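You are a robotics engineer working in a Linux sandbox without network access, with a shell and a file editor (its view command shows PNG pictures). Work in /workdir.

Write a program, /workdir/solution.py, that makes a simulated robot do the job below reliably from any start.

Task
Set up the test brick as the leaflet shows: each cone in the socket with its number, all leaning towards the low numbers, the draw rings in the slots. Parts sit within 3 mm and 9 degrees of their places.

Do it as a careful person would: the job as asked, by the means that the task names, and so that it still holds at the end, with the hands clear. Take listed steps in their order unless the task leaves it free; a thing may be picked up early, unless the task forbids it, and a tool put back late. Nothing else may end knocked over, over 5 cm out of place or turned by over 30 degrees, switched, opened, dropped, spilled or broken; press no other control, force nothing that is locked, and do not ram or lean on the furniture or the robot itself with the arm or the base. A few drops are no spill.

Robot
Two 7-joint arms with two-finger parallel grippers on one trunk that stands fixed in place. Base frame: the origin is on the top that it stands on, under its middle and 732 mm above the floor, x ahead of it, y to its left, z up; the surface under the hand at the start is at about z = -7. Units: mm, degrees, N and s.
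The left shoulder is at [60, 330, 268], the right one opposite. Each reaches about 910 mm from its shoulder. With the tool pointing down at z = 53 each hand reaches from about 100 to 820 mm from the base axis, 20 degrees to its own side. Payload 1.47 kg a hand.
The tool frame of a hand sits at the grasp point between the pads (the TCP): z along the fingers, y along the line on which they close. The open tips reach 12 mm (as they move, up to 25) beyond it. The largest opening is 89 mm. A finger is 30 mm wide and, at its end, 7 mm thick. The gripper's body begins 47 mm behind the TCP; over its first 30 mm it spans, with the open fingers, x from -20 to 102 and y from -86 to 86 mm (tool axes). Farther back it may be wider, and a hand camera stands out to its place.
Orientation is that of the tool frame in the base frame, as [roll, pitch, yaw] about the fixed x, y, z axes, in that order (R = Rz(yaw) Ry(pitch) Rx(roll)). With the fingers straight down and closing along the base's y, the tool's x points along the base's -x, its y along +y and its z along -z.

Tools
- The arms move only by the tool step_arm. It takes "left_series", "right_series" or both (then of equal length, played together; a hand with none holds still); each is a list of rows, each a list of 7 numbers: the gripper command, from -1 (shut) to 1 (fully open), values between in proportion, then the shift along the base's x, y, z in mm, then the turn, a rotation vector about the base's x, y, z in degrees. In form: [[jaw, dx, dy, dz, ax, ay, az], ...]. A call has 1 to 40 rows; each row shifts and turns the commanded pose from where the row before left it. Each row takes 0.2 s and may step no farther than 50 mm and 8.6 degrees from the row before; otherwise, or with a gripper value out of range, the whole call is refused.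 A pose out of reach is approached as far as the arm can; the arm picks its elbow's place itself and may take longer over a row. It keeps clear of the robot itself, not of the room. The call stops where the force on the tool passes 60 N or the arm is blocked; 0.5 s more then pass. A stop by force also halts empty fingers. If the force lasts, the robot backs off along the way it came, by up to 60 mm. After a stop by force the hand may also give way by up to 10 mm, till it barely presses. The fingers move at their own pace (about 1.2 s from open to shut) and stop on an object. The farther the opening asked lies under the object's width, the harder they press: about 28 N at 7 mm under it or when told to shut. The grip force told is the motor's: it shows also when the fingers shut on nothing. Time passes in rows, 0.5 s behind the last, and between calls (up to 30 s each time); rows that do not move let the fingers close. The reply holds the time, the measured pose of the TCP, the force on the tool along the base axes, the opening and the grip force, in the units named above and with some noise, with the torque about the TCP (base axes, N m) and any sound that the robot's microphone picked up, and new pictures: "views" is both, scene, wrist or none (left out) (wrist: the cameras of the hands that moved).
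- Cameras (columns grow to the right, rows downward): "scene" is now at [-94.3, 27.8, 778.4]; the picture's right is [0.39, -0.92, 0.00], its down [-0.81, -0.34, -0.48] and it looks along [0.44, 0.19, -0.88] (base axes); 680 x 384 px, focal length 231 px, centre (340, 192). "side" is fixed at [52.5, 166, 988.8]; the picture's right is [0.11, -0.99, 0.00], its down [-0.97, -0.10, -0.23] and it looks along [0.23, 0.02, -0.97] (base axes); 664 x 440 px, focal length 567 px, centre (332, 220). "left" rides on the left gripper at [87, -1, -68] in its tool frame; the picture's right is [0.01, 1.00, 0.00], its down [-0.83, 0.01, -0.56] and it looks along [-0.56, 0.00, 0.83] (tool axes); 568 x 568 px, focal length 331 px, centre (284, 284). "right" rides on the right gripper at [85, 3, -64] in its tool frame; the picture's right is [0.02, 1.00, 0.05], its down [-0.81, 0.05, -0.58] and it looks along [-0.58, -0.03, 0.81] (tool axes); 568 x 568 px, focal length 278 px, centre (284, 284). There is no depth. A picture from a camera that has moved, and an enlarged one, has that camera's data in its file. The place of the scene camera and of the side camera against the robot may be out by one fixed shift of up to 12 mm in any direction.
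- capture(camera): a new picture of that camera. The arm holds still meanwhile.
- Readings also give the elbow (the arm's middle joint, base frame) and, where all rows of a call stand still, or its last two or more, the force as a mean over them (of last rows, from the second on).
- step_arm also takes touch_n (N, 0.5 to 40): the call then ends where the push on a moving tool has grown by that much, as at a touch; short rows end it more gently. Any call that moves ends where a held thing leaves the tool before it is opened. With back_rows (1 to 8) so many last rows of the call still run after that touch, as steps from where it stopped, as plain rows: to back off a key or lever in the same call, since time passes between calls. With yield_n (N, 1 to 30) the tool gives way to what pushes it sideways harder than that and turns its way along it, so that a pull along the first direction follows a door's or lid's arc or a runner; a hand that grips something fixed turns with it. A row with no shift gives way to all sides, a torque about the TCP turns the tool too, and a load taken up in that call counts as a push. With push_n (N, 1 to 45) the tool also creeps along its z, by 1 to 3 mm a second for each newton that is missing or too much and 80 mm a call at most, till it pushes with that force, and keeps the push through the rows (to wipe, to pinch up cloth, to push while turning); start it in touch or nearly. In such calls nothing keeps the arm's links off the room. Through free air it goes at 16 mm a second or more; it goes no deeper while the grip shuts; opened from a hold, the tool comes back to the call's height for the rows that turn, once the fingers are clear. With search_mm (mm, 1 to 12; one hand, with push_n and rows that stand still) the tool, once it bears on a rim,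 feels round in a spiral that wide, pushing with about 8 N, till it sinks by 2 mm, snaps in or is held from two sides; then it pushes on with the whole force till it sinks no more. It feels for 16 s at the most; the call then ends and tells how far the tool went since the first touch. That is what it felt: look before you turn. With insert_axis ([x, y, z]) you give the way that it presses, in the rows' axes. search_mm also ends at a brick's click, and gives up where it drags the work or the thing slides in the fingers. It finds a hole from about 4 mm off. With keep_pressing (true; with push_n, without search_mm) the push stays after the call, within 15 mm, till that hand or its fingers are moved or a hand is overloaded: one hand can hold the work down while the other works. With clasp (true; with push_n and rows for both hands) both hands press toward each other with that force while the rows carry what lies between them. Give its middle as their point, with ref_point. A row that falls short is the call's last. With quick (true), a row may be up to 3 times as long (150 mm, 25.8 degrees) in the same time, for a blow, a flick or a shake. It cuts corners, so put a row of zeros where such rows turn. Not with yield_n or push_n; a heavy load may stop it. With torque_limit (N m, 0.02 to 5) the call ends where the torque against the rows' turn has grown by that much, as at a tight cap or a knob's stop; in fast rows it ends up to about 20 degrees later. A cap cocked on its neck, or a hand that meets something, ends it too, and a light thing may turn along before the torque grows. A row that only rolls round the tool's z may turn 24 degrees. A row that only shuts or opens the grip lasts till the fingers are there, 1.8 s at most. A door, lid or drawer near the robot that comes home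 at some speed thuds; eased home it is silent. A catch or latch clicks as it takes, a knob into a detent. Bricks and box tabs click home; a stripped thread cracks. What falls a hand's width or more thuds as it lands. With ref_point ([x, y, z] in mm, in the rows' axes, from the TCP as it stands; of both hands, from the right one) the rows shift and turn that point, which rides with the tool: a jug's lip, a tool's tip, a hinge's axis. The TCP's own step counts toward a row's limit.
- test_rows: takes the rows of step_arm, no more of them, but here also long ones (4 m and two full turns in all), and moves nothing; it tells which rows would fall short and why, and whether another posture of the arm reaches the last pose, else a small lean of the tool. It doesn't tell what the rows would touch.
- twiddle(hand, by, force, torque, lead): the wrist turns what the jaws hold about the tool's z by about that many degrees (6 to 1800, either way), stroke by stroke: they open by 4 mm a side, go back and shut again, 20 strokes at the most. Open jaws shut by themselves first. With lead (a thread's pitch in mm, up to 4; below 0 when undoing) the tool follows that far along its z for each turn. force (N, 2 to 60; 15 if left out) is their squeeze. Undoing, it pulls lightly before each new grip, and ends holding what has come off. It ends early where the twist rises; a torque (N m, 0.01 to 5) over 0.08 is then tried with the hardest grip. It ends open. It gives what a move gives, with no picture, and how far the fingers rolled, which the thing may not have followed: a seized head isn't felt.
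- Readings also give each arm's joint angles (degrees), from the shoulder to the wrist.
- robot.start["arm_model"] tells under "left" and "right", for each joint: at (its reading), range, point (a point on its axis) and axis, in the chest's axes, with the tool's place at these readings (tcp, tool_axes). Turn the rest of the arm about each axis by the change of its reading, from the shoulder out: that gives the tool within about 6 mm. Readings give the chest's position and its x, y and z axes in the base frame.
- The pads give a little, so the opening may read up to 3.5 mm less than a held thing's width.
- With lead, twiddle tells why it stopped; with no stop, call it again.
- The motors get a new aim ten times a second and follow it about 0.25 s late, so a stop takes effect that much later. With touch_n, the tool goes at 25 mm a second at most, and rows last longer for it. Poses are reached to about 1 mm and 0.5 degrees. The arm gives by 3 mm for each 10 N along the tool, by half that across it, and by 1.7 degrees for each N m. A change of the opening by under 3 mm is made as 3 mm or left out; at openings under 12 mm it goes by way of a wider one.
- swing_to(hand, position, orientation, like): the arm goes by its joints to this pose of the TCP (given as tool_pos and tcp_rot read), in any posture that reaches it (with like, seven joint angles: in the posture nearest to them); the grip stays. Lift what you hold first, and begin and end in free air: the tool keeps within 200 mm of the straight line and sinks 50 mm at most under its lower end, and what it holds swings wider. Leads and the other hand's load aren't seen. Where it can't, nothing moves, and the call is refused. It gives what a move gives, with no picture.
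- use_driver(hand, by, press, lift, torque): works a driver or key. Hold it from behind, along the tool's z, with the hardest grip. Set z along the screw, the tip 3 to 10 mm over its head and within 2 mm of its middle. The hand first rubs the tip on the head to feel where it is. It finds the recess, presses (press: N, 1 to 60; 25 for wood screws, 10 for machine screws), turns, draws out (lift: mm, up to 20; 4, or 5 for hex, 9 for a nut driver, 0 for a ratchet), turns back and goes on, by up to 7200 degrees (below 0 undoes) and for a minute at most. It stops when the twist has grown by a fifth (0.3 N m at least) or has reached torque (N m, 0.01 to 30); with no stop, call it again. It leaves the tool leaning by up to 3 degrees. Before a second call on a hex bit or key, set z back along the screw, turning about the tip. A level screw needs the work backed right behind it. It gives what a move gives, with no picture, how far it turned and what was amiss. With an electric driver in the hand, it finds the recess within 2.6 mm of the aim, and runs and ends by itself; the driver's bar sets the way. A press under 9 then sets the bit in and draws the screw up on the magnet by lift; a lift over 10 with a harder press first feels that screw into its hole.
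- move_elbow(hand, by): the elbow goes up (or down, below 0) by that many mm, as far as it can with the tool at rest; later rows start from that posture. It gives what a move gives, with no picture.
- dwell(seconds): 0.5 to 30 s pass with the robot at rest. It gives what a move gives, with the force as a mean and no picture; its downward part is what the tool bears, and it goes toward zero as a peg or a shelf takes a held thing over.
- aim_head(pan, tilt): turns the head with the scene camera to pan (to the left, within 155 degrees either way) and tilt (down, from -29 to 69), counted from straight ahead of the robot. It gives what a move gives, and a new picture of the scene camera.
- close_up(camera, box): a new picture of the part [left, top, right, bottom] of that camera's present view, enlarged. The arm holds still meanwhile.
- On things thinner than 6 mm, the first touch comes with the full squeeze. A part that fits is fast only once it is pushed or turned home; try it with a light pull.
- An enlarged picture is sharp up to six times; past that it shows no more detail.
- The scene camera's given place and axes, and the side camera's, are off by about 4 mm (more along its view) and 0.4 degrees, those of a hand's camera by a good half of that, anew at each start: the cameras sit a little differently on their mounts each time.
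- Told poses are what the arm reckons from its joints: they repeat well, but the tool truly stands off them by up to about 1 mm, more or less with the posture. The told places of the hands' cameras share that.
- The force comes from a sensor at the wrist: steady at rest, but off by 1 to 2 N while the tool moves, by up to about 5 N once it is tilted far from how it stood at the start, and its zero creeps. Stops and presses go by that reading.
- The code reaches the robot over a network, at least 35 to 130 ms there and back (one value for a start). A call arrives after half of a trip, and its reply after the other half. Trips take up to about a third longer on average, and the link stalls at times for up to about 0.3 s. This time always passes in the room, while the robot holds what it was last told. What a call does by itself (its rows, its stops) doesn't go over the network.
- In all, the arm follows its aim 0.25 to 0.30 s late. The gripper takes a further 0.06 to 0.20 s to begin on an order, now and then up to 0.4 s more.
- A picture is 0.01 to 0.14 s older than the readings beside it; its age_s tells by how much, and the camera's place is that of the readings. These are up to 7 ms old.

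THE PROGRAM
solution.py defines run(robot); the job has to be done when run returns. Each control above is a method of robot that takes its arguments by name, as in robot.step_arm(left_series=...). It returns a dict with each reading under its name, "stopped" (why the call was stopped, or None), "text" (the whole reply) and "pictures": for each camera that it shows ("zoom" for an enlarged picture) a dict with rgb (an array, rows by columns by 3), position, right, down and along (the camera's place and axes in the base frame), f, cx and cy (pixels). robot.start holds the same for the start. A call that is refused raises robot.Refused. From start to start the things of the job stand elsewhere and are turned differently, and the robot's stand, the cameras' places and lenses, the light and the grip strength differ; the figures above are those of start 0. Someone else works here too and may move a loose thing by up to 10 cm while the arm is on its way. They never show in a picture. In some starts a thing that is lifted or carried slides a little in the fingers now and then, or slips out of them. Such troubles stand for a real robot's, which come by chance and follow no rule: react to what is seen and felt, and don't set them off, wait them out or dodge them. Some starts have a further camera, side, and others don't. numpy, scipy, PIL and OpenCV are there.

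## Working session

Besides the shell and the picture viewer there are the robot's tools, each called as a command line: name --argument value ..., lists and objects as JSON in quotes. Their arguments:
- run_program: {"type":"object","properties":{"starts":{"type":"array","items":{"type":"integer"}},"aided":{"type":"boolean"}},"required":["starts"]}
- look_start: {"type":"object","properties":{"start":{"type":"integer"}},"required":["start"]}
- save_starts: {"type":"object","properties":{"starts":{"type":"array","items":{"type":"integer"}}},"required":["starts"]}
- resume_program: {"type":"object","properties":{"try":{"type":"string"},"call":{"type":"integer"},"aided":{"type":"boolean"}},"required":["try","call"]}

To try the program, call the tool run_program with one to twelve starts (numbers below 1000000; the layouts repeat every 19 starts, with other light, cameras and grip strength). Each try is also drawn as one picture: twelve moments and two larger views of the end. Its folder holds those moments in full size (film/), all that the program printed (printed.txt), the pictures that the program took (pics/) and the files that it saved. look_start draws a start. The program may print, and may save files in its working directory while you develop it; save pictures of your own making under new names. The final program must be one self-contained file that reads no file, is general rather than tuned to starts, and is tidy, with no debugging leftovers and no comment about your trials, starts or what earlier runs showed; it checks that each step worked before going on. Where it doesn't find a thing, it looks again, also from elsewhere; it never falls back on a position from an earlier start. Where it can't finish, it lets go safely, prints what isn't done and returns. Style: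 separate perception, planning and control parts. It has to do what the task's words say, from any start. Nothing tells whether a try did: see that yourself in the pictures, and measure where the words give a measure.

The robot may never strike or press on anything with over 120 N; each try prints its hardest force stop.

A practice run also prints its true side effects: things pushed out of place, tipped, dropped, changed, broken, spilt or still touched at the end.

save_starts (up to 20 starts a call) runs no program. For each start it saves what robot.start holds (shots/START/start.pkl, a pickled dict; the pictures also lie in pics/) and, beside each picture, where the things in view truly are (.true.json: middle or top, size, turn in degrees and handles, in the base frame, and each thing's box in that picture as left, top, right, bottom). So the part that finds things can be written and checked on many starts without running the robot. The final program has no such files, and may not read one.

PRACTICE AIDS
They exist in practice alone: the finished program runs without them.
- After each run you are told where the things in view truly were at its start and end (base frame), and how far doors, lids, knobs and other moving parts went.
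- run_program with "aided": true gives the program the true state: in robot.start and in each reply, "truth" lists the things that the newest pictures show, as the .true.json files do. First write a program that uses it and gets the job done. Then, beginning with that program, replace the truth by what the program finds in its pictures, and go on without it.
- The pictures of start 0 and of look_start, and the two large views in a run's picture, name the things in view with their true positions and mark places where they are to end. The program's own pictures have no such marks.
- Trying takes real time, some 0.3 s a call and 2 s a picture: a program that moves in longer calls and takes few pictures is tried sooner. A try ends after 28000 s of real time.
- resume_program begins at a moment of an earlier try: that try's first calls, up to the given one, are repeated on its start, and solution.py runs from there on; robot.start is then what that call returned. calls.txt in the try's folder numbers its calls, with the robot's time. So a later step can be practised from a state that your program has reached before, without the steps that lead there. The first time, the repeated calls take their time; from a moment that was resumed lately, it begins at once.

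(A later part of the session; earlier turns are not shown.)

View /workdir/v/m.png

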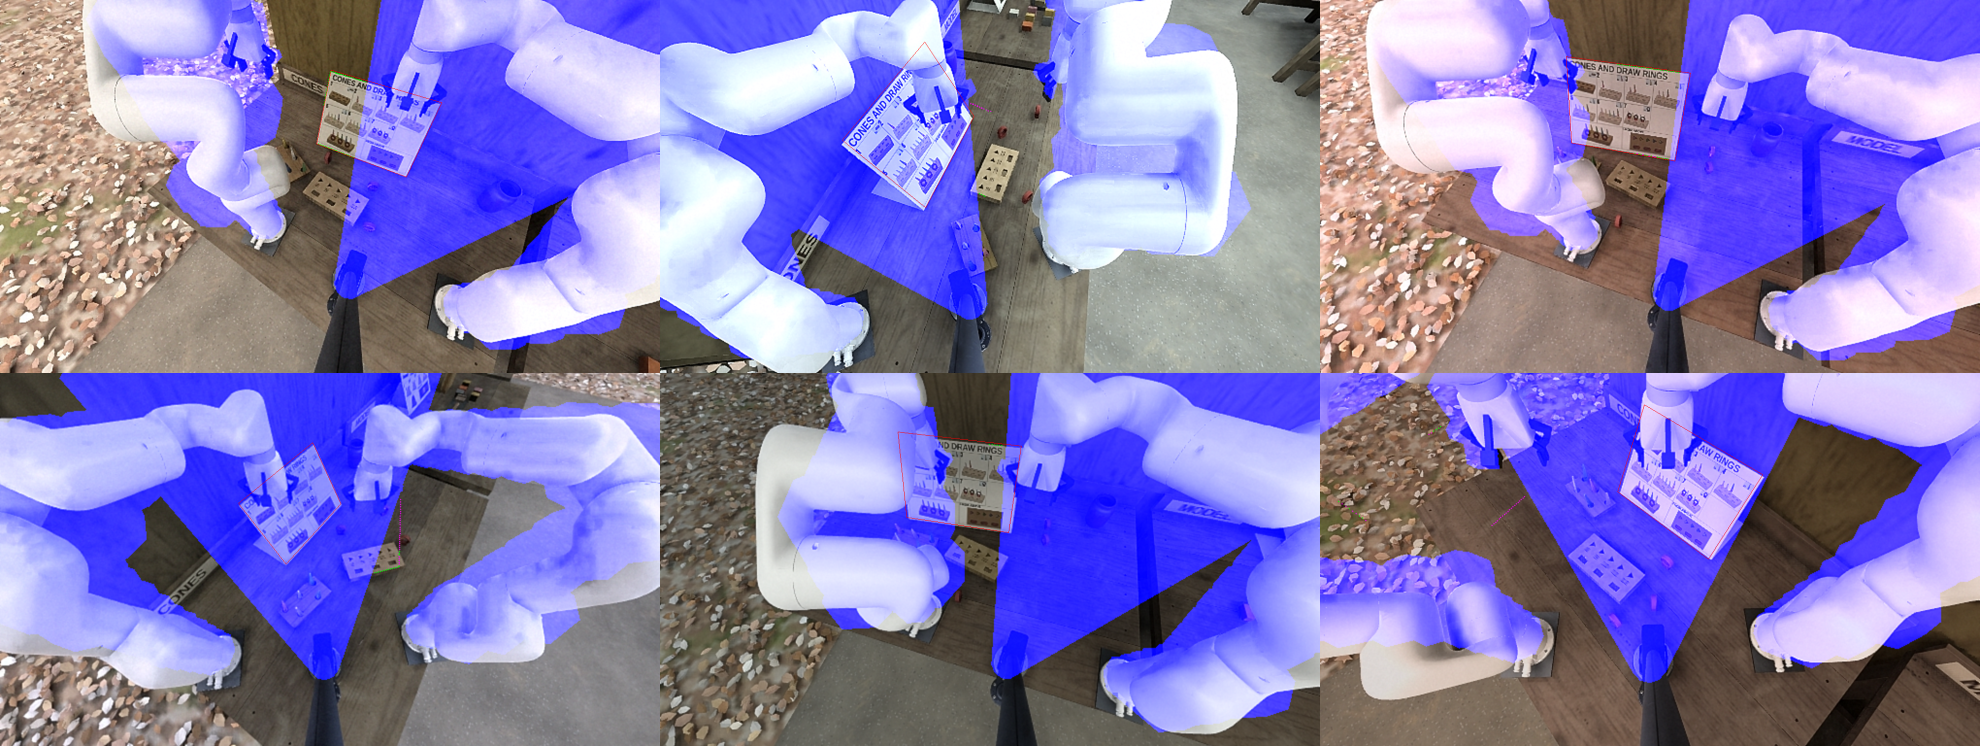

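```bash
cd /workdir && ls -la . src runs | head -100 && wc -l src/* && cat src/a_geometry.py
```

```text
.:
total 136
drwxr-xr-x  8 agent agent  4096 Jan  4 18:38 .
drwxr-xr-x 22 root  root   4096 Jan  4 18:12 ..
-rw-r--r--  1 agent agent    41 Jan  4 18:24 build.sh
-rw-r--r--  1 agent agent   470 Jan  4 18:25 cal0.pkl
-rw-r--r--  1 agent agent  2248 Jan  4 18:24 dev.py
-rw-r--r--  1 agent agent  2501 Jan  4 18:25 exp_lib.py
-rw-r--r--  1 agent agent 26760 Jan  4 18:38 lib.py
-rw-r--r--  1 agent agent   570 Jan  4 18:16 mont.py
drwxr-xr-x  2 agent agent  4096 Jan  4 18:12 pics
drwxr-xr-x  5 agent agent  4096 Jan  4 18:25 runs
drwxr-xr-x 40 agent agent  4096 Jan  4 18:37 shots
-rw-r--r--  1 agent agent 21975 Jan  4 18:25 solution.py
drwxr-xr-x  2 agent agent  4096 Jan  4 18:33 src
drwxr-xr-x  3 agent agent  4096 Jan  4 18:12 start0
-rw-r--r--  1 agent agent  1389 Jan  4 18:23 t1.py
-rw-r--r--  1 agent agent  1702 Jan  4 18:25 t2.py
-rw-r--r--  1 agent agent   914 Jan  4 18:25 t3.py
-rw-r--r--  1 agent agent  3042 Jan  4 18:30 t4.py
-rw-r--r--  1 agent agent  2449 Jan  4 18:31 t5.py
-rw-r--r--  1 agent agent  2098 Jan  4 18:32 t6.py
-rw-r--r--  1 agent agent   737 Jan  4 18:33 t7.py
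-rw-r--r--  1 agent agent   919 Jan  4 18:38 t8.py
drwxr-xr-x  2 agent agent  4096 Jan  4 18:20 v

runs:
total 20
drwxr-xr-x 5 agent agent 4096 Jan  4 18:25 .
drwxr-xr-x 8 agent agent 4096 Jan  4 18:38 ..
drwxr-xr-x 4 agent agent 4096 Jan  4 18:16 002_start0
drwxr-xr-x 4 agent agent 4096 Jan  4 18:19 003_start0
drwxr-xr-x 4 agent agent 4096 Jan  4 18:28 004_start0

src:
total 44
drwxr-xr-x 2 agent agent 4096 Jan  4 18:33 .
drwxr-xr-x 8 agent agent 4096 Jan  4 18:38 ..
-rw-r--r-- 1 agent agent 6019 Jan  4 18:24 a_geometry.py
-rw-r--r-- 1 agent agent 8706 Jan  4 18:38 b_models.py
-rw-r--r-- 1 agent agent 8436 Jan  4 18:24 c_vision.py
-rw-r--r-- 1 agent agent 3599 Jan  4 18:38 d_finding.py
  168 src/a_geometry.py
  184 src/b_models.py
  179 src/c_vision.py
   73 src/d_finding.py
  604 total
"""Sets five firing cones and three draw rings into a test brick.

Units are mm, degrees and N; poses are 4 x 4 matrices in the base frame.
The parts of this file: geometry, models, perception, planning, control, the job.
"""
import itertools

import cv2
import numpy as np
from scipy.optimize import linear_sum_assignment
from scipy.spatial import ConvexHull
from scipy.spatial.transform import Rotation

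# ======================================================================================
# Geometry
# ======================================================================================

X, Y, Z = np.eye(3)


def unit(v):
    v = np.asarray(v, float)
    return v / np.maximum(np.linalg.norm(v, axis=-1, keepdims=True), 1e-12)


def length(v):
    return float(np.linalg.norm(v))


def make_pose(axes, origin=(0, 0, 0)):
    pose = np.eye(4)
    pose[:3, :3] = axes
    pose[:3, 3] = origin
    return pose


def shift(v):
    return make_pose(np.eye(3), v)


def turn(rotvec):
    return make_pose(cv2.Rodrigues(np.radians(np.asarray(rotvec, float)))[0])


def scaling(factor):
    return np.diag([factor, factor, factor, 1.0])


def upright(origin, yaw):
    return shift(origin) @ turn(Z * yaw)


def apply(pose, points):
    return np.asarray(points, float) @ pose[:3, :3].T + pose[:3, 3]


def inverse(pose):
    return np.linalg.inv(pose)


def heading(v):
    return float(np.degrees(np.arctan2(v[1], v[0])))


def wrap(angle):
    return (angle + 180.0) % 360.0 - 180.0


def angle_between(a, b):
    return float(np.degrees(np.arccos(np.clip(unit(a) @ unit(b), -1, 1))))


def difference(a, b):
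    """The shift and the rotation vector, in base axes, that lead from pose a to pose b."""
    spin = Rotation.from_matrix(b[:3, :3] @ a[:3, :3].T).as_rotvec(degrees=True)
    return b[:3, 3] - a[:3, 3], spin


def gap(a, b):
    """Distance and angle between two poses."""
    return tuple(length(d) for d in difference(a, b))


def nudged(pose, x, frame=None):
    """The pose shifted by x[:3] and turned by x[3:6] in a frame (base axes at its origin)."""
    frame = shift(pose[:3, 3]) if frame is None else frame
    return frame @ shift(x[:3]) @ turn(x[3:6]) @ inverse(frame) @ pose


def circle(radius, count, first=0.0):
    angles = np.radians(first + np.arange(count) * 360.0 / count)
    return radius * np.stack([np.cos(angles), np.sin(angles), 0 * angles], 1)


def rectangle(width, depth):
    return np.array([[-1, -1, 0], [1, -1, 0], [1, 1, 0], [-1, 1, 0]]) * [width / 2, depth / 2, 0]


class Solid:
    """A convex body: its corners, its faces (normal . p <= offset) and its edges."""

    def __init__(self, corners):
        self.corners = np.asarray(corners, float)
        hull = ConvexHull(self.corners)
        planes, face_of = np.unique(np.round(hull.equations, 6) + 0.0, axis=0, return_inverse=True)
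        self.normals, self.offsets = planes[:, :3], -planes[:, 3]
        self.edges = []
        for i, (simplex, neighbours) in enumerate(zip(hull.simplices, hull.neighbors)):
            for k, j in enumerate(neighbours):
                first, second = self.normals[face_of[i]], self.normals[face_of[j]]
                if i < j and first @ second < 0.99999:
                    self.edges.append((*self.corners[np.delete(simplex, k)], first, second))

    @staticmethod
    def box(x, y, z):
        return Solid(list(itertools.product(x, y, z)))

    def distance(self, points):
        """A lower bound of each point's distance; negative inside."""
        return (points @ self.normals.T - self.offsets).max(-1)

    def entry(self, eye, points, grow):
        """Where each ray from the eye enters the body (1 is at the point); inf if it misses."""
        room = self.offsets + grow - self.normals @ eye
        rate = (points - eye) @ self.normals.T
        rate[np.abs(rate) < 1e-9] = 1e-9
        crossing = room / rate
        enter = np.where(rate < 0, crossing, 0.0).max(1).clip(0)
        leave = np.where(rate > 0, crossing, np.inf).min(1)
        return np.where(enter < leave, enter, np.inf)


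class Shape:
    """A body of convex solids, with points along all lines that may show in a picture.

    `rims` are further closed lines, as (corners, normal of the face they lie on); they run
    anticlockwise about that normal and bound a hole or a dark print.
    """

    def __init__(self, solids, rims=(), spacing=1.0):
        self.solids = solids
        self.corners = np.vstack([s.corners for s in solids])
        self.middle = (self.corners.min(0) + self.corners.max(0)) / 2
        lines = [(a, b, m, n, unit(m + n)) for s in solids for a, b, m, n in s.edges]
        edge_count = len(lines)
        for corners, normal in rims:
            for a, b in zip(corners, np.roll(corners, -1, 0)):
                lines.append((a, b, normal, normal, unit(np.cross(normal, b - a))))
        rows, on_rim = [], []
        for index, (a, b, m, n, out) in enumerate(lines):
            count = max(1, round(length(b - a) / spacing))
            for t in (np.arange(count) + 0.5) / count:
                rows.append((a + t * (b - a), unit(b - a), m, n, out))
                on_rim.append(index >= edge_count)
        self.points, self.along, self.face_a, self.face_b, self.out = np.array(rows).swapaxes(0, 1)
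        self.on_rim = np.array(on_rim)
        self.sharp = self.on_rim | ((self.face_a * self.face_b).sum(1) < 0.6)

    def lines_seen(self, eye):
        """Indices of the points that show from the eye, and which of them are on the outline."""
        sight = eye - self.points
        a, b = (sight * self.face_a).sum(1) > 0, (sight * self.face_b).sum(1) > 0
        index = np.flatnonzero((a != b) | (a & self.sharp))
        points = self.points[index]
        first = np.min([s.entry(eye, points, -0.05) for s in self.solids], 0)
        joined = np.sum([s.distance(points) < 0.05 for s in self.solids], 0) > 1
        shows = self.on_rim[index] | ((first > 1) & ~joined)
        return index[shows], ((a != b)[index] & np.isinf(first))[shows]
```

```bash
cd /workdir && cat src/b_models.py src/c_vision.py
```

```text
# ======================================================================================
# Models. The kit's sizes are nominal; one common scale factor is measured at each start.
# ======================================================================================

BRICK_SIZE = (228.0, 113.5, 32.0)
SOCKETS = [np.array([41.8 * k - 1.6, 26.0, 0.0]) for k in range(-2, 3)]
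SLOTS = [np.array([69.6 * k, -32.9, 0.0]) for k in range(-1, 2)]
SOCKET_DEPTH, SLOT_DEPTH, CHAMFER, PLAY = 10.0, 10.0, 1.2, 0.45

HOLDER_SIZE = (189.0, 95.5, 18.0)
HOLES = [np.array([x, y, 0.0]) for x, y in
         ((-72, 26), (0, 26), (72, 26), (-44, -26), (44, -26))]
HOLE_RADIUS, HOLE_DEPTH = 11.75, 10.0

CONE_HEIGHT, CONE_FOOT, CONE_LEAN = 74.4, 11.8, 8.7
CONE_RADIUS, CONE_TIP_RADIUS = 10.35, 3.2

RING_RADIUS, RING_BORE, RING_WIDTH, RING_AXLE = 22.0, 15.0, 16.0, 33.8
RING_FOOT = (30.0, 18.0)


def brick_shape():
    """Origin in the middle of the top; the numbers rise along x."""
    x, y, z = BRICK_SIZE
    body = Solid.box((-x / 2, x / 2), (-y / 2, y / 2), (-z, 0))
    socket = circle(CONE_RADIUS + 2 * PLAY, 3) - CHAMFER * Z
    slot = rectangle(RING_FOOT[0] + 2 * PLAY, RING_WIDTH + 2 * PLAY) - CHAMFER * Z
    return Shape([body], [(socket + p, Z) for p in SOCKETS] + [(slot + p, Z) for p in SLOTS], 2.5)


def holder_shape():
    """Origin in the middle of the top."""
    x, y, z = HOLDER_SIZE
    body = Solid.box((-x / 2, x / 2), (-y / 2, y / 2), (-z, 0))
    return Shape([body], [(circle(HOLE_RADIUS, 24) + p, Z) for p in HOLES], 3.0)


def cone_section(height):
    rise = np.clip((height - CONE_FOOT) / (CONE_HEIGHT - CONE_FOOT), 0, 1)
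    radius = CONE_RADIUS + rise * (CONE_TIP_RADIUS - CONE_RADIUS)
    return circle(radius, 3) + [-CONE_LEAN * rise, 0, height]


def cone_shape():
    """Origin in the middle of the sole; the cone leans towards -x."""
    sole, waist, tip = (cone_section(h) for h in (0, CONE_FOOT, CONE_HEIGHT))
    return Shape([Solid(np.vstack([sole, waist])), Solid(np.vstack([waist, tip]))], spacing=0.8)


def ring_shape(bevel=2.0):
    """Origin in the middle of the sole; the ring's axis lies along y."""
    def hoop(radius, y):
        return circle(radius, 36)[:, [0, 2, 1]] + [0, y, RING_AXLE]

    half = RING_WIDTH / 2
    disc = Solid(np.vstack([hoop(RING_RADIUS - bevel, -half), hoop(RING_RADIUS, bevel - half),
                            hoop(RING_RADIUS, half - bevel), hoop(RING_RADIUS - bevel, half)]))
    foot = Solid.box((-RING_FOOT[0] / 2, RING_FOOT[0] / 2), (-half, half), (0, RING_FOOT[1]))
    bores = [(hoop(RING_BORE, -half), -Y), (hoop(RING_BORE, half)[::-1], Y)]
    return Shape([disc, foot], bores, 1.2)


BRICK, HOLDER, CONE, RING = brick_shape(), holder_shape(), cone_shape(), ring_shape()

HANDS = ("left", "right")
FULL_OPENING = 88.8
PAD_WIDTH, PAD_THICKNESS, PAD_LENGTH = 32.0, 7.0, 41.0
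FINGER = [
    Solid.box((-PAD_WIDTH / 2, PAD_WIDTH / 2), (0, PAD_THICKNESS), (-PAD_LENGTH, 0)),
    Solid.box((-9, 9), (PAD_THICKNESS, 14.5), (-45, -8)),
    Solid([(x, y, z) for x in (-14, 14) for y, z in
           ((1, -41), (16, -41), (52, -66), (48, -84), (4, -84))]),
]
PALM = [
    Solid([(x, y, z) for y in (-53, 53) for x, z in
           ((-21, -47), (31, -47), (-38, -130), (38, -130), (-38, -165), (38, -165))]),
    Solid.box((-59, -30), (-17, 17), (-124, -80)),
    Solid([(x, y, z) for y in (-18, 18) for x, z in
           ((76, -78), (98, -60), (113, -86), (92, -104), (36, -130), (36, -114))]),
]


def tip_reach(opening):
    """How far the fingertips stand beyond the TCP; they swing on 55 mm links."""
    return float(np.sqrt(55.0 ** 2 - (opening / 2 - 9.0) ** 2) - 30.0)


def finger_poses(opening):
    return [turn(Z * side) @ shift([0, opening / 2, tip_reach(opening)]) for side in (0, 180)]


def gripper_solids(tool, opening):
    fingers = [(solid, tool @ pose) for pose in finger_poses(opening) for solid in FINGER]
    return fingers + [(solid, tool) for solid in PALM]


def open_fingers_shape():
    """The ends of the fully open fingers, as a hand camera sees them."""
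    tip, inner = 12.0, FULL_OPENING / 2

    def plate(half, sides, short, radius):
        outline = [(half - radius + x, tip - short - radius + z)
                   for x, z in circle(radius, 16)[:5, :2]] + [(half, tip - 34)]
        return Solid([(sign * x, y, z) for x, z in outline for sign in (1, -1) for y in sides])

    layers = ((14.25, (0, 2), 1.5, 2.1), (16, (2, 7), 0, 4.25), (8.5, (7, 13.5), 6.6, 8.1))
    return Shape([plate(half, sign * (inner + np.array(sides)), short, radius)
                  for sign in (1, -1) for half, sides, short, radius in layers])


OPEN_FINGERS = open_fingers_shape()
KNUCKLES = Solid.box((-17, 17), (-90, 90), (-60, -17))

# The leaflet is a board that leans back towards +y, on a prop.
SHEET = np.array([[-205, -94, 0], [205, -94, 0], [205, 55, 259], [-205, 55, 259]], float)
LEAFLET = Shape([Solid(np.vstack([SHEET, SHEET + [0, 1.6, -1.2]]))], spacing=8.0)
LEAFLET_STAND = Solid(np.vstack([SHEET, [[-205, 100, 0], [205, 100, 0]]]))
BALL = Solid(unit([p for p in itertools.product((-1, 0, 1), repeat=3) if any(p)]))
MAST = Solid(np.vstack([circle(48, 12) - 20 * Z, circle(48, 12) + 760 * Z]))


class ArmModel:
    """Kinematics of one arm, from the joint axes that the robot tells."""

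    def __init__(self, told, chest):
        self.home = np.array(told["at"])
        self.low, self.high = np.array(told["range"]).T
        self.points = apply(chest, told["point"])
        self.axes = unit(np.array(told["axis"]) @ chest[:3, :3].T)
        axes = Rotation.from_matrix(np.array(told["tool_axes"]).T).as_matrix()
        self.tool = chest @ make_pose(axes, told["tcp"])
        self.shoulder = self.points[0]
        self.cross = np.cross(np.eye(3), self.axes[:, None])

    def forward(self, joints):
        """The tool's pose, and a point on each joint's axis with its direction."""
        angles = np.radians(joints - self.home)[:, None, None]
        moves = np.tile(np.eye(4), (7, 1, 1))
        moves[:, :3, :3] += (np.sin(angles) * self.cross
                             + (1 - np.cos(angles)) * self.cross @ self.cross)
        moves[:, :3, 3] = self.points - np.einsum("nij,nj->ni", moves[:, :3, :3], self.points)
        for k in range(1, 7):
            moves[k] = moves[k - 1] @ moves[k]
        points = np.einsum("nij,nj->ni", moves[:, :3, :3], self.points) + moves[:, :3, 3]
        return moves[6] @ self.tool, points, np.einsum("nij,nj->ni", moves[:, :3, :3], self.axes)

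    def reach(self, joints, goal, rounds=8):
        """Joint angles near the given ones that bring the tool to the goal, or None."""
        joints = np.array(joints, float)
        middle, half = (self.high + self.low) / 2, (self.high - self.low) / 2
        for _ in range(rounds):
            tool, points, axes = self.forward(joints)
            spin = cv2.Rodrigues(goal[:3, :3] @ tool[:3, :3].T)[0][:, 0]
            miss = np.concatenate([(goal[:3, 3] - tool[:3, 3]) / 300, spin])
            if length(miss) < 0.004:
                return joints
            slopes = np.vstack([np.cross(axes, tool[:3, 3] - points).T / 300, axes.T])
            ease = np.ones(7)
            for _ in range(2):
                damped = (slopes * ease) @ slopes.T + 2e-4 * np.eye(6)
                step = np.degrees(ease * (slopes.T @ np.linalg.solve(damped, miss)))
                room = half - (joints - middle) * np.sign(step)
                ease = np.clip((room - 2) / 15, 0.002, 1)
            step *= min(1, 25 / np.abs(step).max())
            joints = np.clip(joints + step, self.low + 2, self.high - 2)
        return None

    def spheres(self, joints):
        """Centres and radii of spheres that cover the arm, from its foot to the wrist."""
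        tool, points, axes = self.forward(joints)
        crook = points[4] + axes[4] * ((points[3] - points[4]) @ axes[4])
        chain = [self.shoulder * [1, 1, 0], self.shoulder, points[3], crook, points[4],
                 apply(tool, [0, 0, -265]), apply(tool, [0, 0, -165])]
        links = list(zip(chain, chain[1:], (5, 6, 2, 8, 2, 3), (58, 54, 52, 48, 44, 41)))
        links += [(points[1], points[1] + 70 * axes[1], 1, 56),
                  (points[1] + 70 * axes[1], (points[1] + points[2]) / 2 + 40 * axes[1], 2, 54),
                  (points[3], points[3] - 65 * axes[3], 1, 52),
                  (points[3] - 65 * axes[3], crook + 0.3 * (points[4] - crook) - 40 * axes[3], 2, 50),
                  (points[5], points[5] + 55 * axes[5], 1, 42)]
        rows = [(*(a + (b - a) * (k + 1) / count), radius)
                for a, b, count, radius in links for k in range(count)]
        return np.array(rows)[:, :3], np.array(rows)[:, 3]


# ======================================================================================
# Perception: pictures, and fitting models to them
# ======================================================================================

OPPONENT = np.array([[1 / 3, 1 / 3, 1 / 3], [1, -1, 0], [0.5, 0.5, -1]], np.float32)


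def blur(image, sigma):
    return cv2.GaussianBlur(image, (0, 0), sigma)


def sample(image, pixels):
    """Values at sub-pixel places, given as an array of rows by columns by 2."""
    pixels = np.clip(pixels - 0.5, -1e4, 1e4).astype(np.float32)
    return cv2.remap(image, pixels, None, cv2.INTER_LINEAR, borderMode=cv2.BORDER_REPLICATE)


def tone(rgb):
    """Log brightness, red against green and yellow against blue; shade leaves the last two."""
    return np.log(np.asarray(rgb, np.float32) + 6) @ OPPONENT.T


class View:
    """A picture with its camera. `cover` lists the (solid, pose) pairs that may hide things."""

    def __init__(self, picture, correction=np.eye(4), cover=()):
        self.rgb = np.asarray(picture["rgb"], np.float32)
        axes = np.stack([picture[k] for k in ("right", "down", "along")], 1)
        self.pose = make_pose(Rotation.from_matrix(axes).as_matrix(), picture["position"])
        self.pose = self.pose @ correction
        self.eye = self.pose[:3, 3]
        self.f = picture["f"]
        self.centre = np.array([picture["cx"], picture["cy"]])
        self.size = np.array(self.rgb.shape[1::-1])
        self.cover = list(cover)
        self.contrast = blur(self.rgb @ OPPONENT.T, 0.8)
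        self.tones = tone(blur(self.rgb, 1.0))

    def pixels(self, local):
        """Pixels of points in the camera's own axes."""
        return self.centre + self.f * local[..., :2] / np.maximum(local[..., 2:], 1.0)

    def project(self, points):
        return self.pixels(apply(inverse(self.pose), points))

    def rays(self, pixels):
        flat = (np.asarray(pixels, float) - self.centre) / self.f
        return np.concatenate([flat, np.ones_like(flat[..., :1])], -1) @ self.pose[:3, :3].T

    def on_plane(self, pixels, point, normal=Z):
        rays = self.rays(pixels)
        return self.eye + rays * (((point - self.eye) @ normal) / (rays @ normal))[..., None]

    def contains(self, pixels, border=2):
        return np.all((pixels > border) & (pixels < self.size - border), -1)

    def hidden(self, points, grow=1.0):
        out = np.zeros(len(points), bool)
        for solid, pose in self.cover:
            back = inverse(pose)
            out |= solid.entry(apply(back, self.eye), apply(back, points), grow) < 1
        return out

    def mm_per_pixel(self, point):
        return max(apply(inverse(self.pose), point)[2], 1.0) / self.f

    def silhouette(self, solids, shrink=1):
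        """A mask of (solid, pose) pairs, in a picture that many times smaller."""
        mask = np.zeros(tuple(self.size[::-1] // shrink), np.uint8)
        for solid, pose in solids:
            corners = np.clip(self.project(apply(pose, solid.corners)) / shrink - 0.5, -2e4, 2e4)
            cv2.fillConvexPoly(mask, cv2.convexHull((corners * 16).astype(np.int32)), 1, shift=4)
        return mask

    def tone_at(self, points):
        return np.median(sample(self.tones, self.project(points)[None])[0], 0)

    def likeness(self, colour):
        """For each pixel, from 0 to 1, how much it looks like a surface of this tone."""
        off = self.tones - colour
        spread = 0.08 + 0.17 * length(colour[1:])
        too_dark = np.clip(-off[..., 0] - 0.45, 0, None) / 0.25
        return np.exp(-0.5 * ((off[..., 1:] ** 2).sum(-1) / spread ** 2 + too_dark ** 2))


class Sighting:
    """A shape in a view. With a likeness map it is a coloured part, else a light, holed one."""

    def __init__(self, view, shape, likeness=None):
        self.view, self.shape, self.likeness = view, shape, likeness

    def find_edges(self, pose, reach):
        """Looks for the shape's lines within `reach` mm of where this pose puts them."""
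        view, shape = self.view, self.shape
        index, outline = shape.lines_seen(apply(inverse(pose), view.eye))
        world = apply(pose, shape.points[index])
        pixels = view.project(world)
        keep = view.contains(pixels, 3) & ~view.hidden(world)
        self.step = view.mm_per_pixel(np.median(world[keep], 0)) if keep.any() else 1.0
        span = int(np.clip(np.ceil(reach / self.step), 2, 60))
        if self.likeness is not None and span > 6:
            keep &= outline
        index, outline, pixels = index[keep], outline[keep], pixels[keep]
        self.points, self.outline, self.on_rim = shape.points[index], outline, shape.on_rim[index]
        self.found, self.normals, self.weights = pixels, pixels * 0, np.zeros(len(index))
        if not len(index):
            return
        along, out = (view.project(apply(pose, self.points + 0.1 * d[index])) - pixels
                      for d in (shape.along, shape.out))
        along = unit(along)
        normals = along[:, ::-1] * [1, -1]
        normals *= np.where((normals * out).sum(1) < 0, -1, 1)[:, None]
        offsets = np.arange(-span - 3, span + 4)
        probe = pixels[:, None] + offsets[:, None] * normals[:, None]
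        profile = np.mean([sample(view.contrast, probe + k * along[:, None])
                           for k in (-1.5, 0, 1.5)], 0)
        slope = (profile[:, 2:] - profile[:, :-2]) / 2
        strength = np.linalg.norm(slope, axis=2)
        left, mid, right = strength[:, 1:-3], strength[:, 2:-2], strength[:, 3:-1]
        if self.likeness is None:
            fits = np.where(slope[:, 2:-2, 0] < 0, 1.0, np.where(self.on_rim, 0.0, 0.4)[:, None])
        else:
            like = sample(self.likeness, probe)
            fits = np.where(outline[:, None], np.clip(like[:, :-6] - like[:, 6:], 0.03, 1), 0.5)
        score = np.sqrt(mid) * fits * np.exp(-0.5 * (offsets[3:-3] / span) ** 2)
        score *= (mid >= left) & (mid >= right)
        pick = np.arange(len(index)), score.argmax(1)
        a, b, c = left[pick], mid[pick], right[pick]
        fine = np.clip(0.5 * (a - c) / np.minimum(a - 2 * b + c, -1e-6), -0.5, 0.5)
        self.found = pixels + (offsets[3:-3][pick[1]] + fine)[:, None] * normals
        self.normals = normals
        self.weights = ((score[pick] > 0) * np.clip((b - 0.7) / 2.5, 0, 1)
                        * np.clip(fits[pick] * 3, 0.25, 1))

    def misses(self, pose):
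        """How far, in pixels, the lines at this pose lie from the edges found."""
        return ((self.view.project(apply(pose, self.points)) - self.found) * self.normals).sum(1)

    def support(self, pose, chosen=None):
        """The share of the outline, or of the chosen points, that lies on an edge."""
        chosen = self.outline if chosen is None else chosen
        close = np.abs(self.misses(pose)) < max(1.2, 0.3 / self.step)
        return float((close & (self.weights > 0.3))[chosen].sum() / max(chosen.sum(), 25))


def fit_edges(sightings, poses_of, spread, reaches):
    """Finds the numbers x for which poses_of(x) lays each sighting's shape on its edges.

    `spread` tells how far each number may plausibly be from zero; `reaches` are the
    narrowing search widths in mm. Returns x and its standard errors.
    """
    spread = np.asarray(spread, float)
    free = np.flatnonzero(spread > 0)
    x = np.zeros(len(spread))
    prior = np.diag(spread[free] ** -2.0)
    normal = prior

    def misses(values):
        return np.concatenate([s.misses(p) for s, p in zip(sightings, poses_of(values))])

    for reach in reaches:
        for sighting, pose in zip(sightings, poses_of(x)):
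            sighting.find_edges(pose, reach)
        weights = np.concatenate([s.weights for s in sightings])
        width = np.concatenate([np.full(len(s.weights), max(0.7, 0.3 * reach / s.step))
                                for s in sightings])
        now = misses(x)
        steps = np.eye(len(x))[free] * 1e-4
        slopes = np.stack([(misses(x + step) - now) / 1e-4 for step in steps], 1)
        for _ in range(5):
            now = misses(x)
            trust = weights / (1 + (now / width) ** 2) ** 2 / (3 * width) ** 2
            normal = slopes.T @ (slopes * trust[:, None]) + prior
            x[free] -= np.linalg.solve(normal, slopes.T @ (trust * now) + prior @ x[free])
    errors = np.zeros(len(x))
    errors[free] = np.sqrt(np.diag(np.linalg.inv(normal)))
    return x, errors
```

```bash
cd /workdir && cat src/d_finding.py dev.py mont.py exp_lib.py t7.py t8.py build.sh
```

```text
# ======================================================================================
# Perception: finding the things
# ======================================================================================

TABLE_GUESS = -5.0


def arm_cover(centres, radii):
    """An arm's spheres as solids, wide enough to hide all that the arm hides."""
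    return [(BALL, shift(c) @ scaling(1.1 * r)) for c, r in zip(centres, radii)]


def level_grid(frame, half_x, half_y, step):
    """Points of a frame's x-y plane, as rows (along y) by columns (along x) by 3."""
    x, y = np.meshgrid(*(np.arange(-round(h / step), round(h / step) + 1) * step
                         for h in (half_x, half_y)))
    return apply(frame, np.stack([x, y, 0 * x], -1))


def rectify(view, image, points):
    """An image's values at a grid of points, and whether each point is in plain sight."""
    pixels = view.project(points)
    free = sample(1.0 - view.silhouette(view.cover).astype(np.float32), pixels) > 0.5
    return sample(image, pixels), free & view.contains(pixels, 1)


def find_leaflet(view):
    """The scaled pose of the leaflet, a large light board that faces the robot, or None."""
    free = 1.0 - view.silhouette(view.cover).astype(np.float32)
    light = cv2.morphologyEx(view.tones[..., 0], cv2.MORPH_CLOSE, np.ones((7, 7)))
    table, seen = rectify(view, light, level_grid(shift([250, 0, TABLE_GUESS]), 150, 250, 10))
    paper = np.clip((light - np.median(table[seen]) - 0.3) / 0.45, 0, 1)
    layers = np.dstack([blur(paper, 2.5), free])
    steps = np.linspace(0.06, 0.94, 7)[:, None]
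    edges = list(zip(SHEET, np.roll(SHEET, -1, 0)))
    border = np.vstack([a + steps * (b - a) for a, b in edges])
    outward = np.repeat([unit((a + b) / 2 - SHEET.mean(0)) for a, b in edges], len(steps), 0)
    probes = np.vstack([border - 16 * outward, border + 16 * outward])
    places = level_grid(shift([600, 0, TABLE_GUESS]), 300, 600, 15).reshape(-1, 3)
    guesses = []
    for yaw, size in itertools.product(range(-180, 12, 4), (0.96, 1.03, 1.1)):
        pose = turn(Z * yaw) @ scaling(size)
        inner, outer = np.split(
            sample(layers, view.project(places[:, None] + apply(pose, probes))), 2, 1)
        score = ((inner[..., 0] - outer[..., 0]) * inner[..., 1] * outer[..., 1]).mean(1)
        guesses.append((score.max(), shift(places[score.argmax()]) @ pose))
    fits = []
    for _, guess in sorted(guesses, key=lambda g: -g[0])[:5]:
        def poses(x):
            return [nudged(guess, x) @ scaling(1 + x[6])]

        sighting = Sighting(view, LEAFLET, paper)
        x, _ = fit_edges([sighting], poses, [30, 30, 2, 0, 0, 8, 0.06], [25, 18, 12, 8, 6])
        fits.append((sighting.support(poses(x)[0]), poses(x)[0]))
    support, pose = max(fits, key=lambda f: f[0])
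    return pose if support > 0.6 else None


def find_bench(view, leaflet):
    """A frame under the leaflet whose x runs along the planks, and so along the back wall."""
    frame = upright(leaflet[:3, 3], heading(leaflet[:3, 0]))
    points = level_grid(frame @ shift([0, -330, 0]), 480, 300, 2.0)
    light, free = rectify(view, tone(view.rgb)[..., 0], points)
    bare = free & (np.abs(blur(light, 2) - np.median(light[free])) < 0.35)
    grain = (blur(light, 0.8) - blur(light, 2.5)) * cv2.erode(np.uint8(bare), np.ones((9, 9)))

    def streakiness(yaw):
        across = (points @ (frame @ turn(Z * yaw))[:3, 1] / 3).ravel()
        return (np.bincount((across - across.min()).astype(int), grain.ravel()) ** 2).sum()

    return frame @ turn(Z * max(np.arange(-35, 35, 0.5), key=streakiness))
import numpy as np, cv2, pickle, json, glob, os
from PIL import Image
from mont import mont
def truth(s):
    th={}
    for f in glob.glob(f'shots/{s}/pics/*.true.json'):
        for t in json.load(open(f))['things']:
            th[(t['name'],tuple(t['centre']))]=t
    return list(th.values())
def start(s): return pickle.load(open(f'shots/{s}/start.pkl','rb'))
def loadpic(f):
    f=f.rsplit('.',1)[0] if f.endswith(('.png','.json')) else f
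    d=json.load(open(f+'.json'))
    for k in ('position','right','down','along'): d[k]=np.array(d[k])
    d['rgb']=np.array(Image.open(f+'.png').convert('RGB'));return d
def proj(p,X):
    d=np.asarray(X,float)-p['position']; z=d@p['along']
    return np.stack([p['cx']+p['f']*(d@p['right'])/z,p['cy']+p['f']*(d@p['down'])/z],-1)
def rect(p,o,u,v,W,H):
    j,i=np.meshgrid((np.arange(W)+.5)/W,(np.arange(H)+.5)/H)
    X=o+j[...,None]*u+i[...,None]*v
    q=(proj(p,X)-.5).astype(np.float32)
    return cv2.remap(p['rgb'],q[...,0],q[...,1],cv2.INTER_CUBIC)
def Rz(a):
    a=np.radians(a);return np.array([[np.cos(a),-np.sin(a),0],[np.sin(a),np.cos(a),0],[0,0,1]])
from scipy.spatial.transform import Rotation as Rot
def grid(im,x0,y0,ppm,step,sy=-1):
    im=im.copy();H,W=im.shape[:2]
    for x in np.arange(np.ceil(x0/step)*step,x0+W/ppm,step):
        u=int((x-x0)*ppm);im[::4,u]=(0,255,255);cv2.putText(im,str(int(x)),(u+1,10),0,.33,(255,255,0),1)
    for k in range(-1000,1000):
        y=k*step;v=int((y-y0)*ppm*sy)
        if 0<=v<H: im[v,::4]=(0,255,255);cv2.putText(im,str(int(y)),(0,v-1),0,.33,(255,255,0),1)
    return im
def tool(rd,h): return np.array(rd[h+'_tool_pos']),Rot.from_euler('xyz',rd[h+'_tcp_rot'],degrees=True).as_matrix()
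def draw(s,pose,im=None,k=1):
    import lib
    im=np.ascontiguousarray(s.view.rgb.astype(np.uint8)) if im is None else im
    if k>1 and im.shape[1]==s.view.size[0]: im=cv2.resize(im,None,fx=k,fy=k,interpolation=cv2.INTER_CUBIC)
    if not len(s.points): return im
    m=s.misses(pose);q=s.view.project(lib.apply(pose,s.points))*k
    for (u,v),e,w in zip(q,m,s.weights):
        cv2.circle(im,(int(u),int(v)),1,(0,255,0) if abs(e)<max(1.2,.3/s.step) and w>.3 else (255,0,255),-1)
    return im
np.set_printoptions(precision=2,suppress=True,linewidth=170)
import sys
from PIL import Image
def mont(files,out,cols,cell=None):
    ims=[Image.open(f).convert('RGB') if isinstance(f,str) else Image.fromarray(f) for f in files]
    if cell: ims=[i.resize((cell,int(i.height*cell/i.width)),Image.LANCZOS) for i in ims]
    w=max(i.width for i in ims);h=max(i.height for i in ims)
    M=Image.new('RGB',(w*min(cols,len(ims)),h*((len(ims)+cols-1)//cols)))
    for k,i in enumerate(ims): M.paste(i,(w*(k%cols),h*(k//cols)))
    M.save(out)
if __name__=='__main__':
    mont(sys.argv[4:],sys.argv[1],int(sys.argv[2]),int(sys.argv[3]))
import numpy as np, pickle, sys, os
from scipy.spatial.transform import Rotation as Rot
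def down(yaw,tilt=0):
    return (Rot.from_euler('z',yaw,degrees=True)*Rot.from_euler('x',180,degrees=True)*Rot.from_euler('y',tilt,degrees=True)).as_matrix()
def Rz(a): return Rot.from_euler('z',a,degrees=True).as_matrix()
class E:
    def __init__(s,robot):
        s.robot=robot;s.r=robot.start;s.jaw={'left':1,'right':1};s.log=[]
        s.cam={};s.cmd={h:s.pose(h) for h in ('left','right')}
        for h in ('left','right'):
            p=robot.start['pictures'][h];P,R=s.pose(h)
            s.cam[h]=(R.T@(p['position']-P),R.T@np.stack([p['right'],p['down'],p['along']],1),p['f'])
    def pose(s,h): return np.array(s.r[h+'_tool_pos']),Rot.from_euler('xyz',s.r[h+'_tcp_rot'],degrees=True).as_matrix()
    def move(s,h,P=None,R=None,jaw=None,step=30,turn=0,**k):
        P0,R0=s.cmd[h]
        s.cmd[h]=(P0 if P is None else np.array(P,float),R0 if R is None else R)
        if jaw is not None: s.jaw[h]=jaw
        d=np.zeros(3) if P is None else np.array(P)-P0
        w=np.zeros(3) if R is None else Rot.from_matrix(R@R0.T).as_rotvec(degrees=True)
        n=max(1,int(np.ceil(max(np.linalg.norm(d)/step,np.linalg.norm(w)/8))))
        rows=[[s.jaw[h],*(d/n),*(w/n)]]*n
        for i in range(0,n,40):
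            s.r=s.robot.step_arm(**{h+'_series':rows[i:i+40]},**k)
            if s.r['stopped']: print('STOP',s.r['stopped']);s.cmd[h]=s.pose(h);break
        P1,R1=s.pose(h)
        print(h,P1,s.r[h+'_tcp_rot'],'err',np.round(P1-P0-d,1),'F',s.r[h+'_ft_force'],'op',s.r[h+'_opening'],s.r[h+'_grasp_force'],{k:v for k,v in s.r.items() if 'sound' in k or 'short' in k})
        return s.r
    def to(s,h,T,**k): return s.move(h,T[:3,3],T[:3,:3],**k)
    def grip(s,h,mm): return s.move(h,jaw=float(np.clip(mm/88.8*2-1,-1,1)))
    def keep(s,tag,h,p,r):
        p=dict(p);p['tag']=tag;p['cam']=h;p['read']={k:v for k,v in s.r.items() if k not in('pictures','arm_model')};p['truth']=r.get('truth');s.log.append(p);return p
    def shot(s,h,tag=''):
        r=s.robot.capture(camera=h);return s.keep(tag,h,r['pictures'][h],r)
    def zoom(s,h,X,rad,tag=''):
        P,R=s.pose(h);c,C,f=s.cam[h]
        v=C.T@(R.T@(np.array(X)-P)-c);u=284+f*v[:2]/v[2];q=min(283,max(47.5,f*rad/v[2]))
        u=np.clip(u,q,568-q)
        r=s.robot.close_up(camera=h,box=[int(u[0]-q),int(u[1]-q),int(u[0]+q),int(u[1]+q)]);return s.keep(tag,h,r['pictures']['zoom'],r)
    def save(s): pickle.dump(s.log,open('log.pkl','wb'))
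from dev import *
from lib import *
import time,sys
def cover(d,M):
    c=[(MAST,np.eye(4))]
    for h in HANDS:
        P,R=tool(d,h);c+=arm_cover(*M[h].spheres(np.array(d[h+'_joint angles'])))+gripper_solids(make_pose(R,P),d[h+'_opening'])
    return c
for s in map(int,sys.argv[1:]):
    d=start(s);M={h:ArmModel(d['arm_model'][h],shift([0,0,268])) for h in HANDS}
    v=View(d['pictures']['scene'],cover=cover(d,M)[1:]);t=time.time()
    P=find_leaflet(v);L=[t for t in truth(s) if t['name']=='leaflet'][0]
    if P is None: print(s,'none');continue
    b=find_bench(v,P)
    print(s,P[:2,3]-L['centre'][:2],round(heading(P[:3,0])-L['yaw'],1),round(length(P[:3,0])*410-L['size'][0]),round(heading(b[:3,0]),1),round(time.time()-t,1))
from dev import *
from lib import *
import lib,sys
A=sys.argv[1:];sys.argv=sys.argv[:1]
from t7 import cover
ims=[];fe=lib.fit_edges;rec=[]
def spy(S,f,*a):
    x,e=fe(S,f,*a);rec.append((S[0].support(f(x)[0]),S[0],f(x)[0]));return x,e
lib.fit_edges=spy
for s in map(int,A):
    d=start(s);M={h:ArmModel(d['arm_model'][h],shift([0,0,268])) for h in HANDS}
    v=View(d['pictures']['scene'],cover=cover(d,M));rec.clear()
    P=find_leaflet(v);su,S,P=max(rec,key=lambda r:r[0]);print(s,[round(r[0],2) for r in rec])
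    L=[t for t in truth(s) if t['name']=='leaflet'][0]
    im=v.rgb.astype(np.uint8);im[v.silhouette(v.cover)>0,2]=255;im=draw(S,P,im,2)
    T=upright([*L['centre'][:2],L['foot_top_z'][0]],L['yaw'])@scaling(L['size'][0]/410)
    q=v.project(apply(T,SHEET))*2;cv2.polylines(im,[q.astype(np.int32)],True,(255,0,0))
    ims.append(cv2.resize(im,(660,373),interpolation=cv2.INTER_AREA))
mont(ims,'v/m.png',3)
cd /workdir; cat src/[a-z]_*.py > lib.py
```

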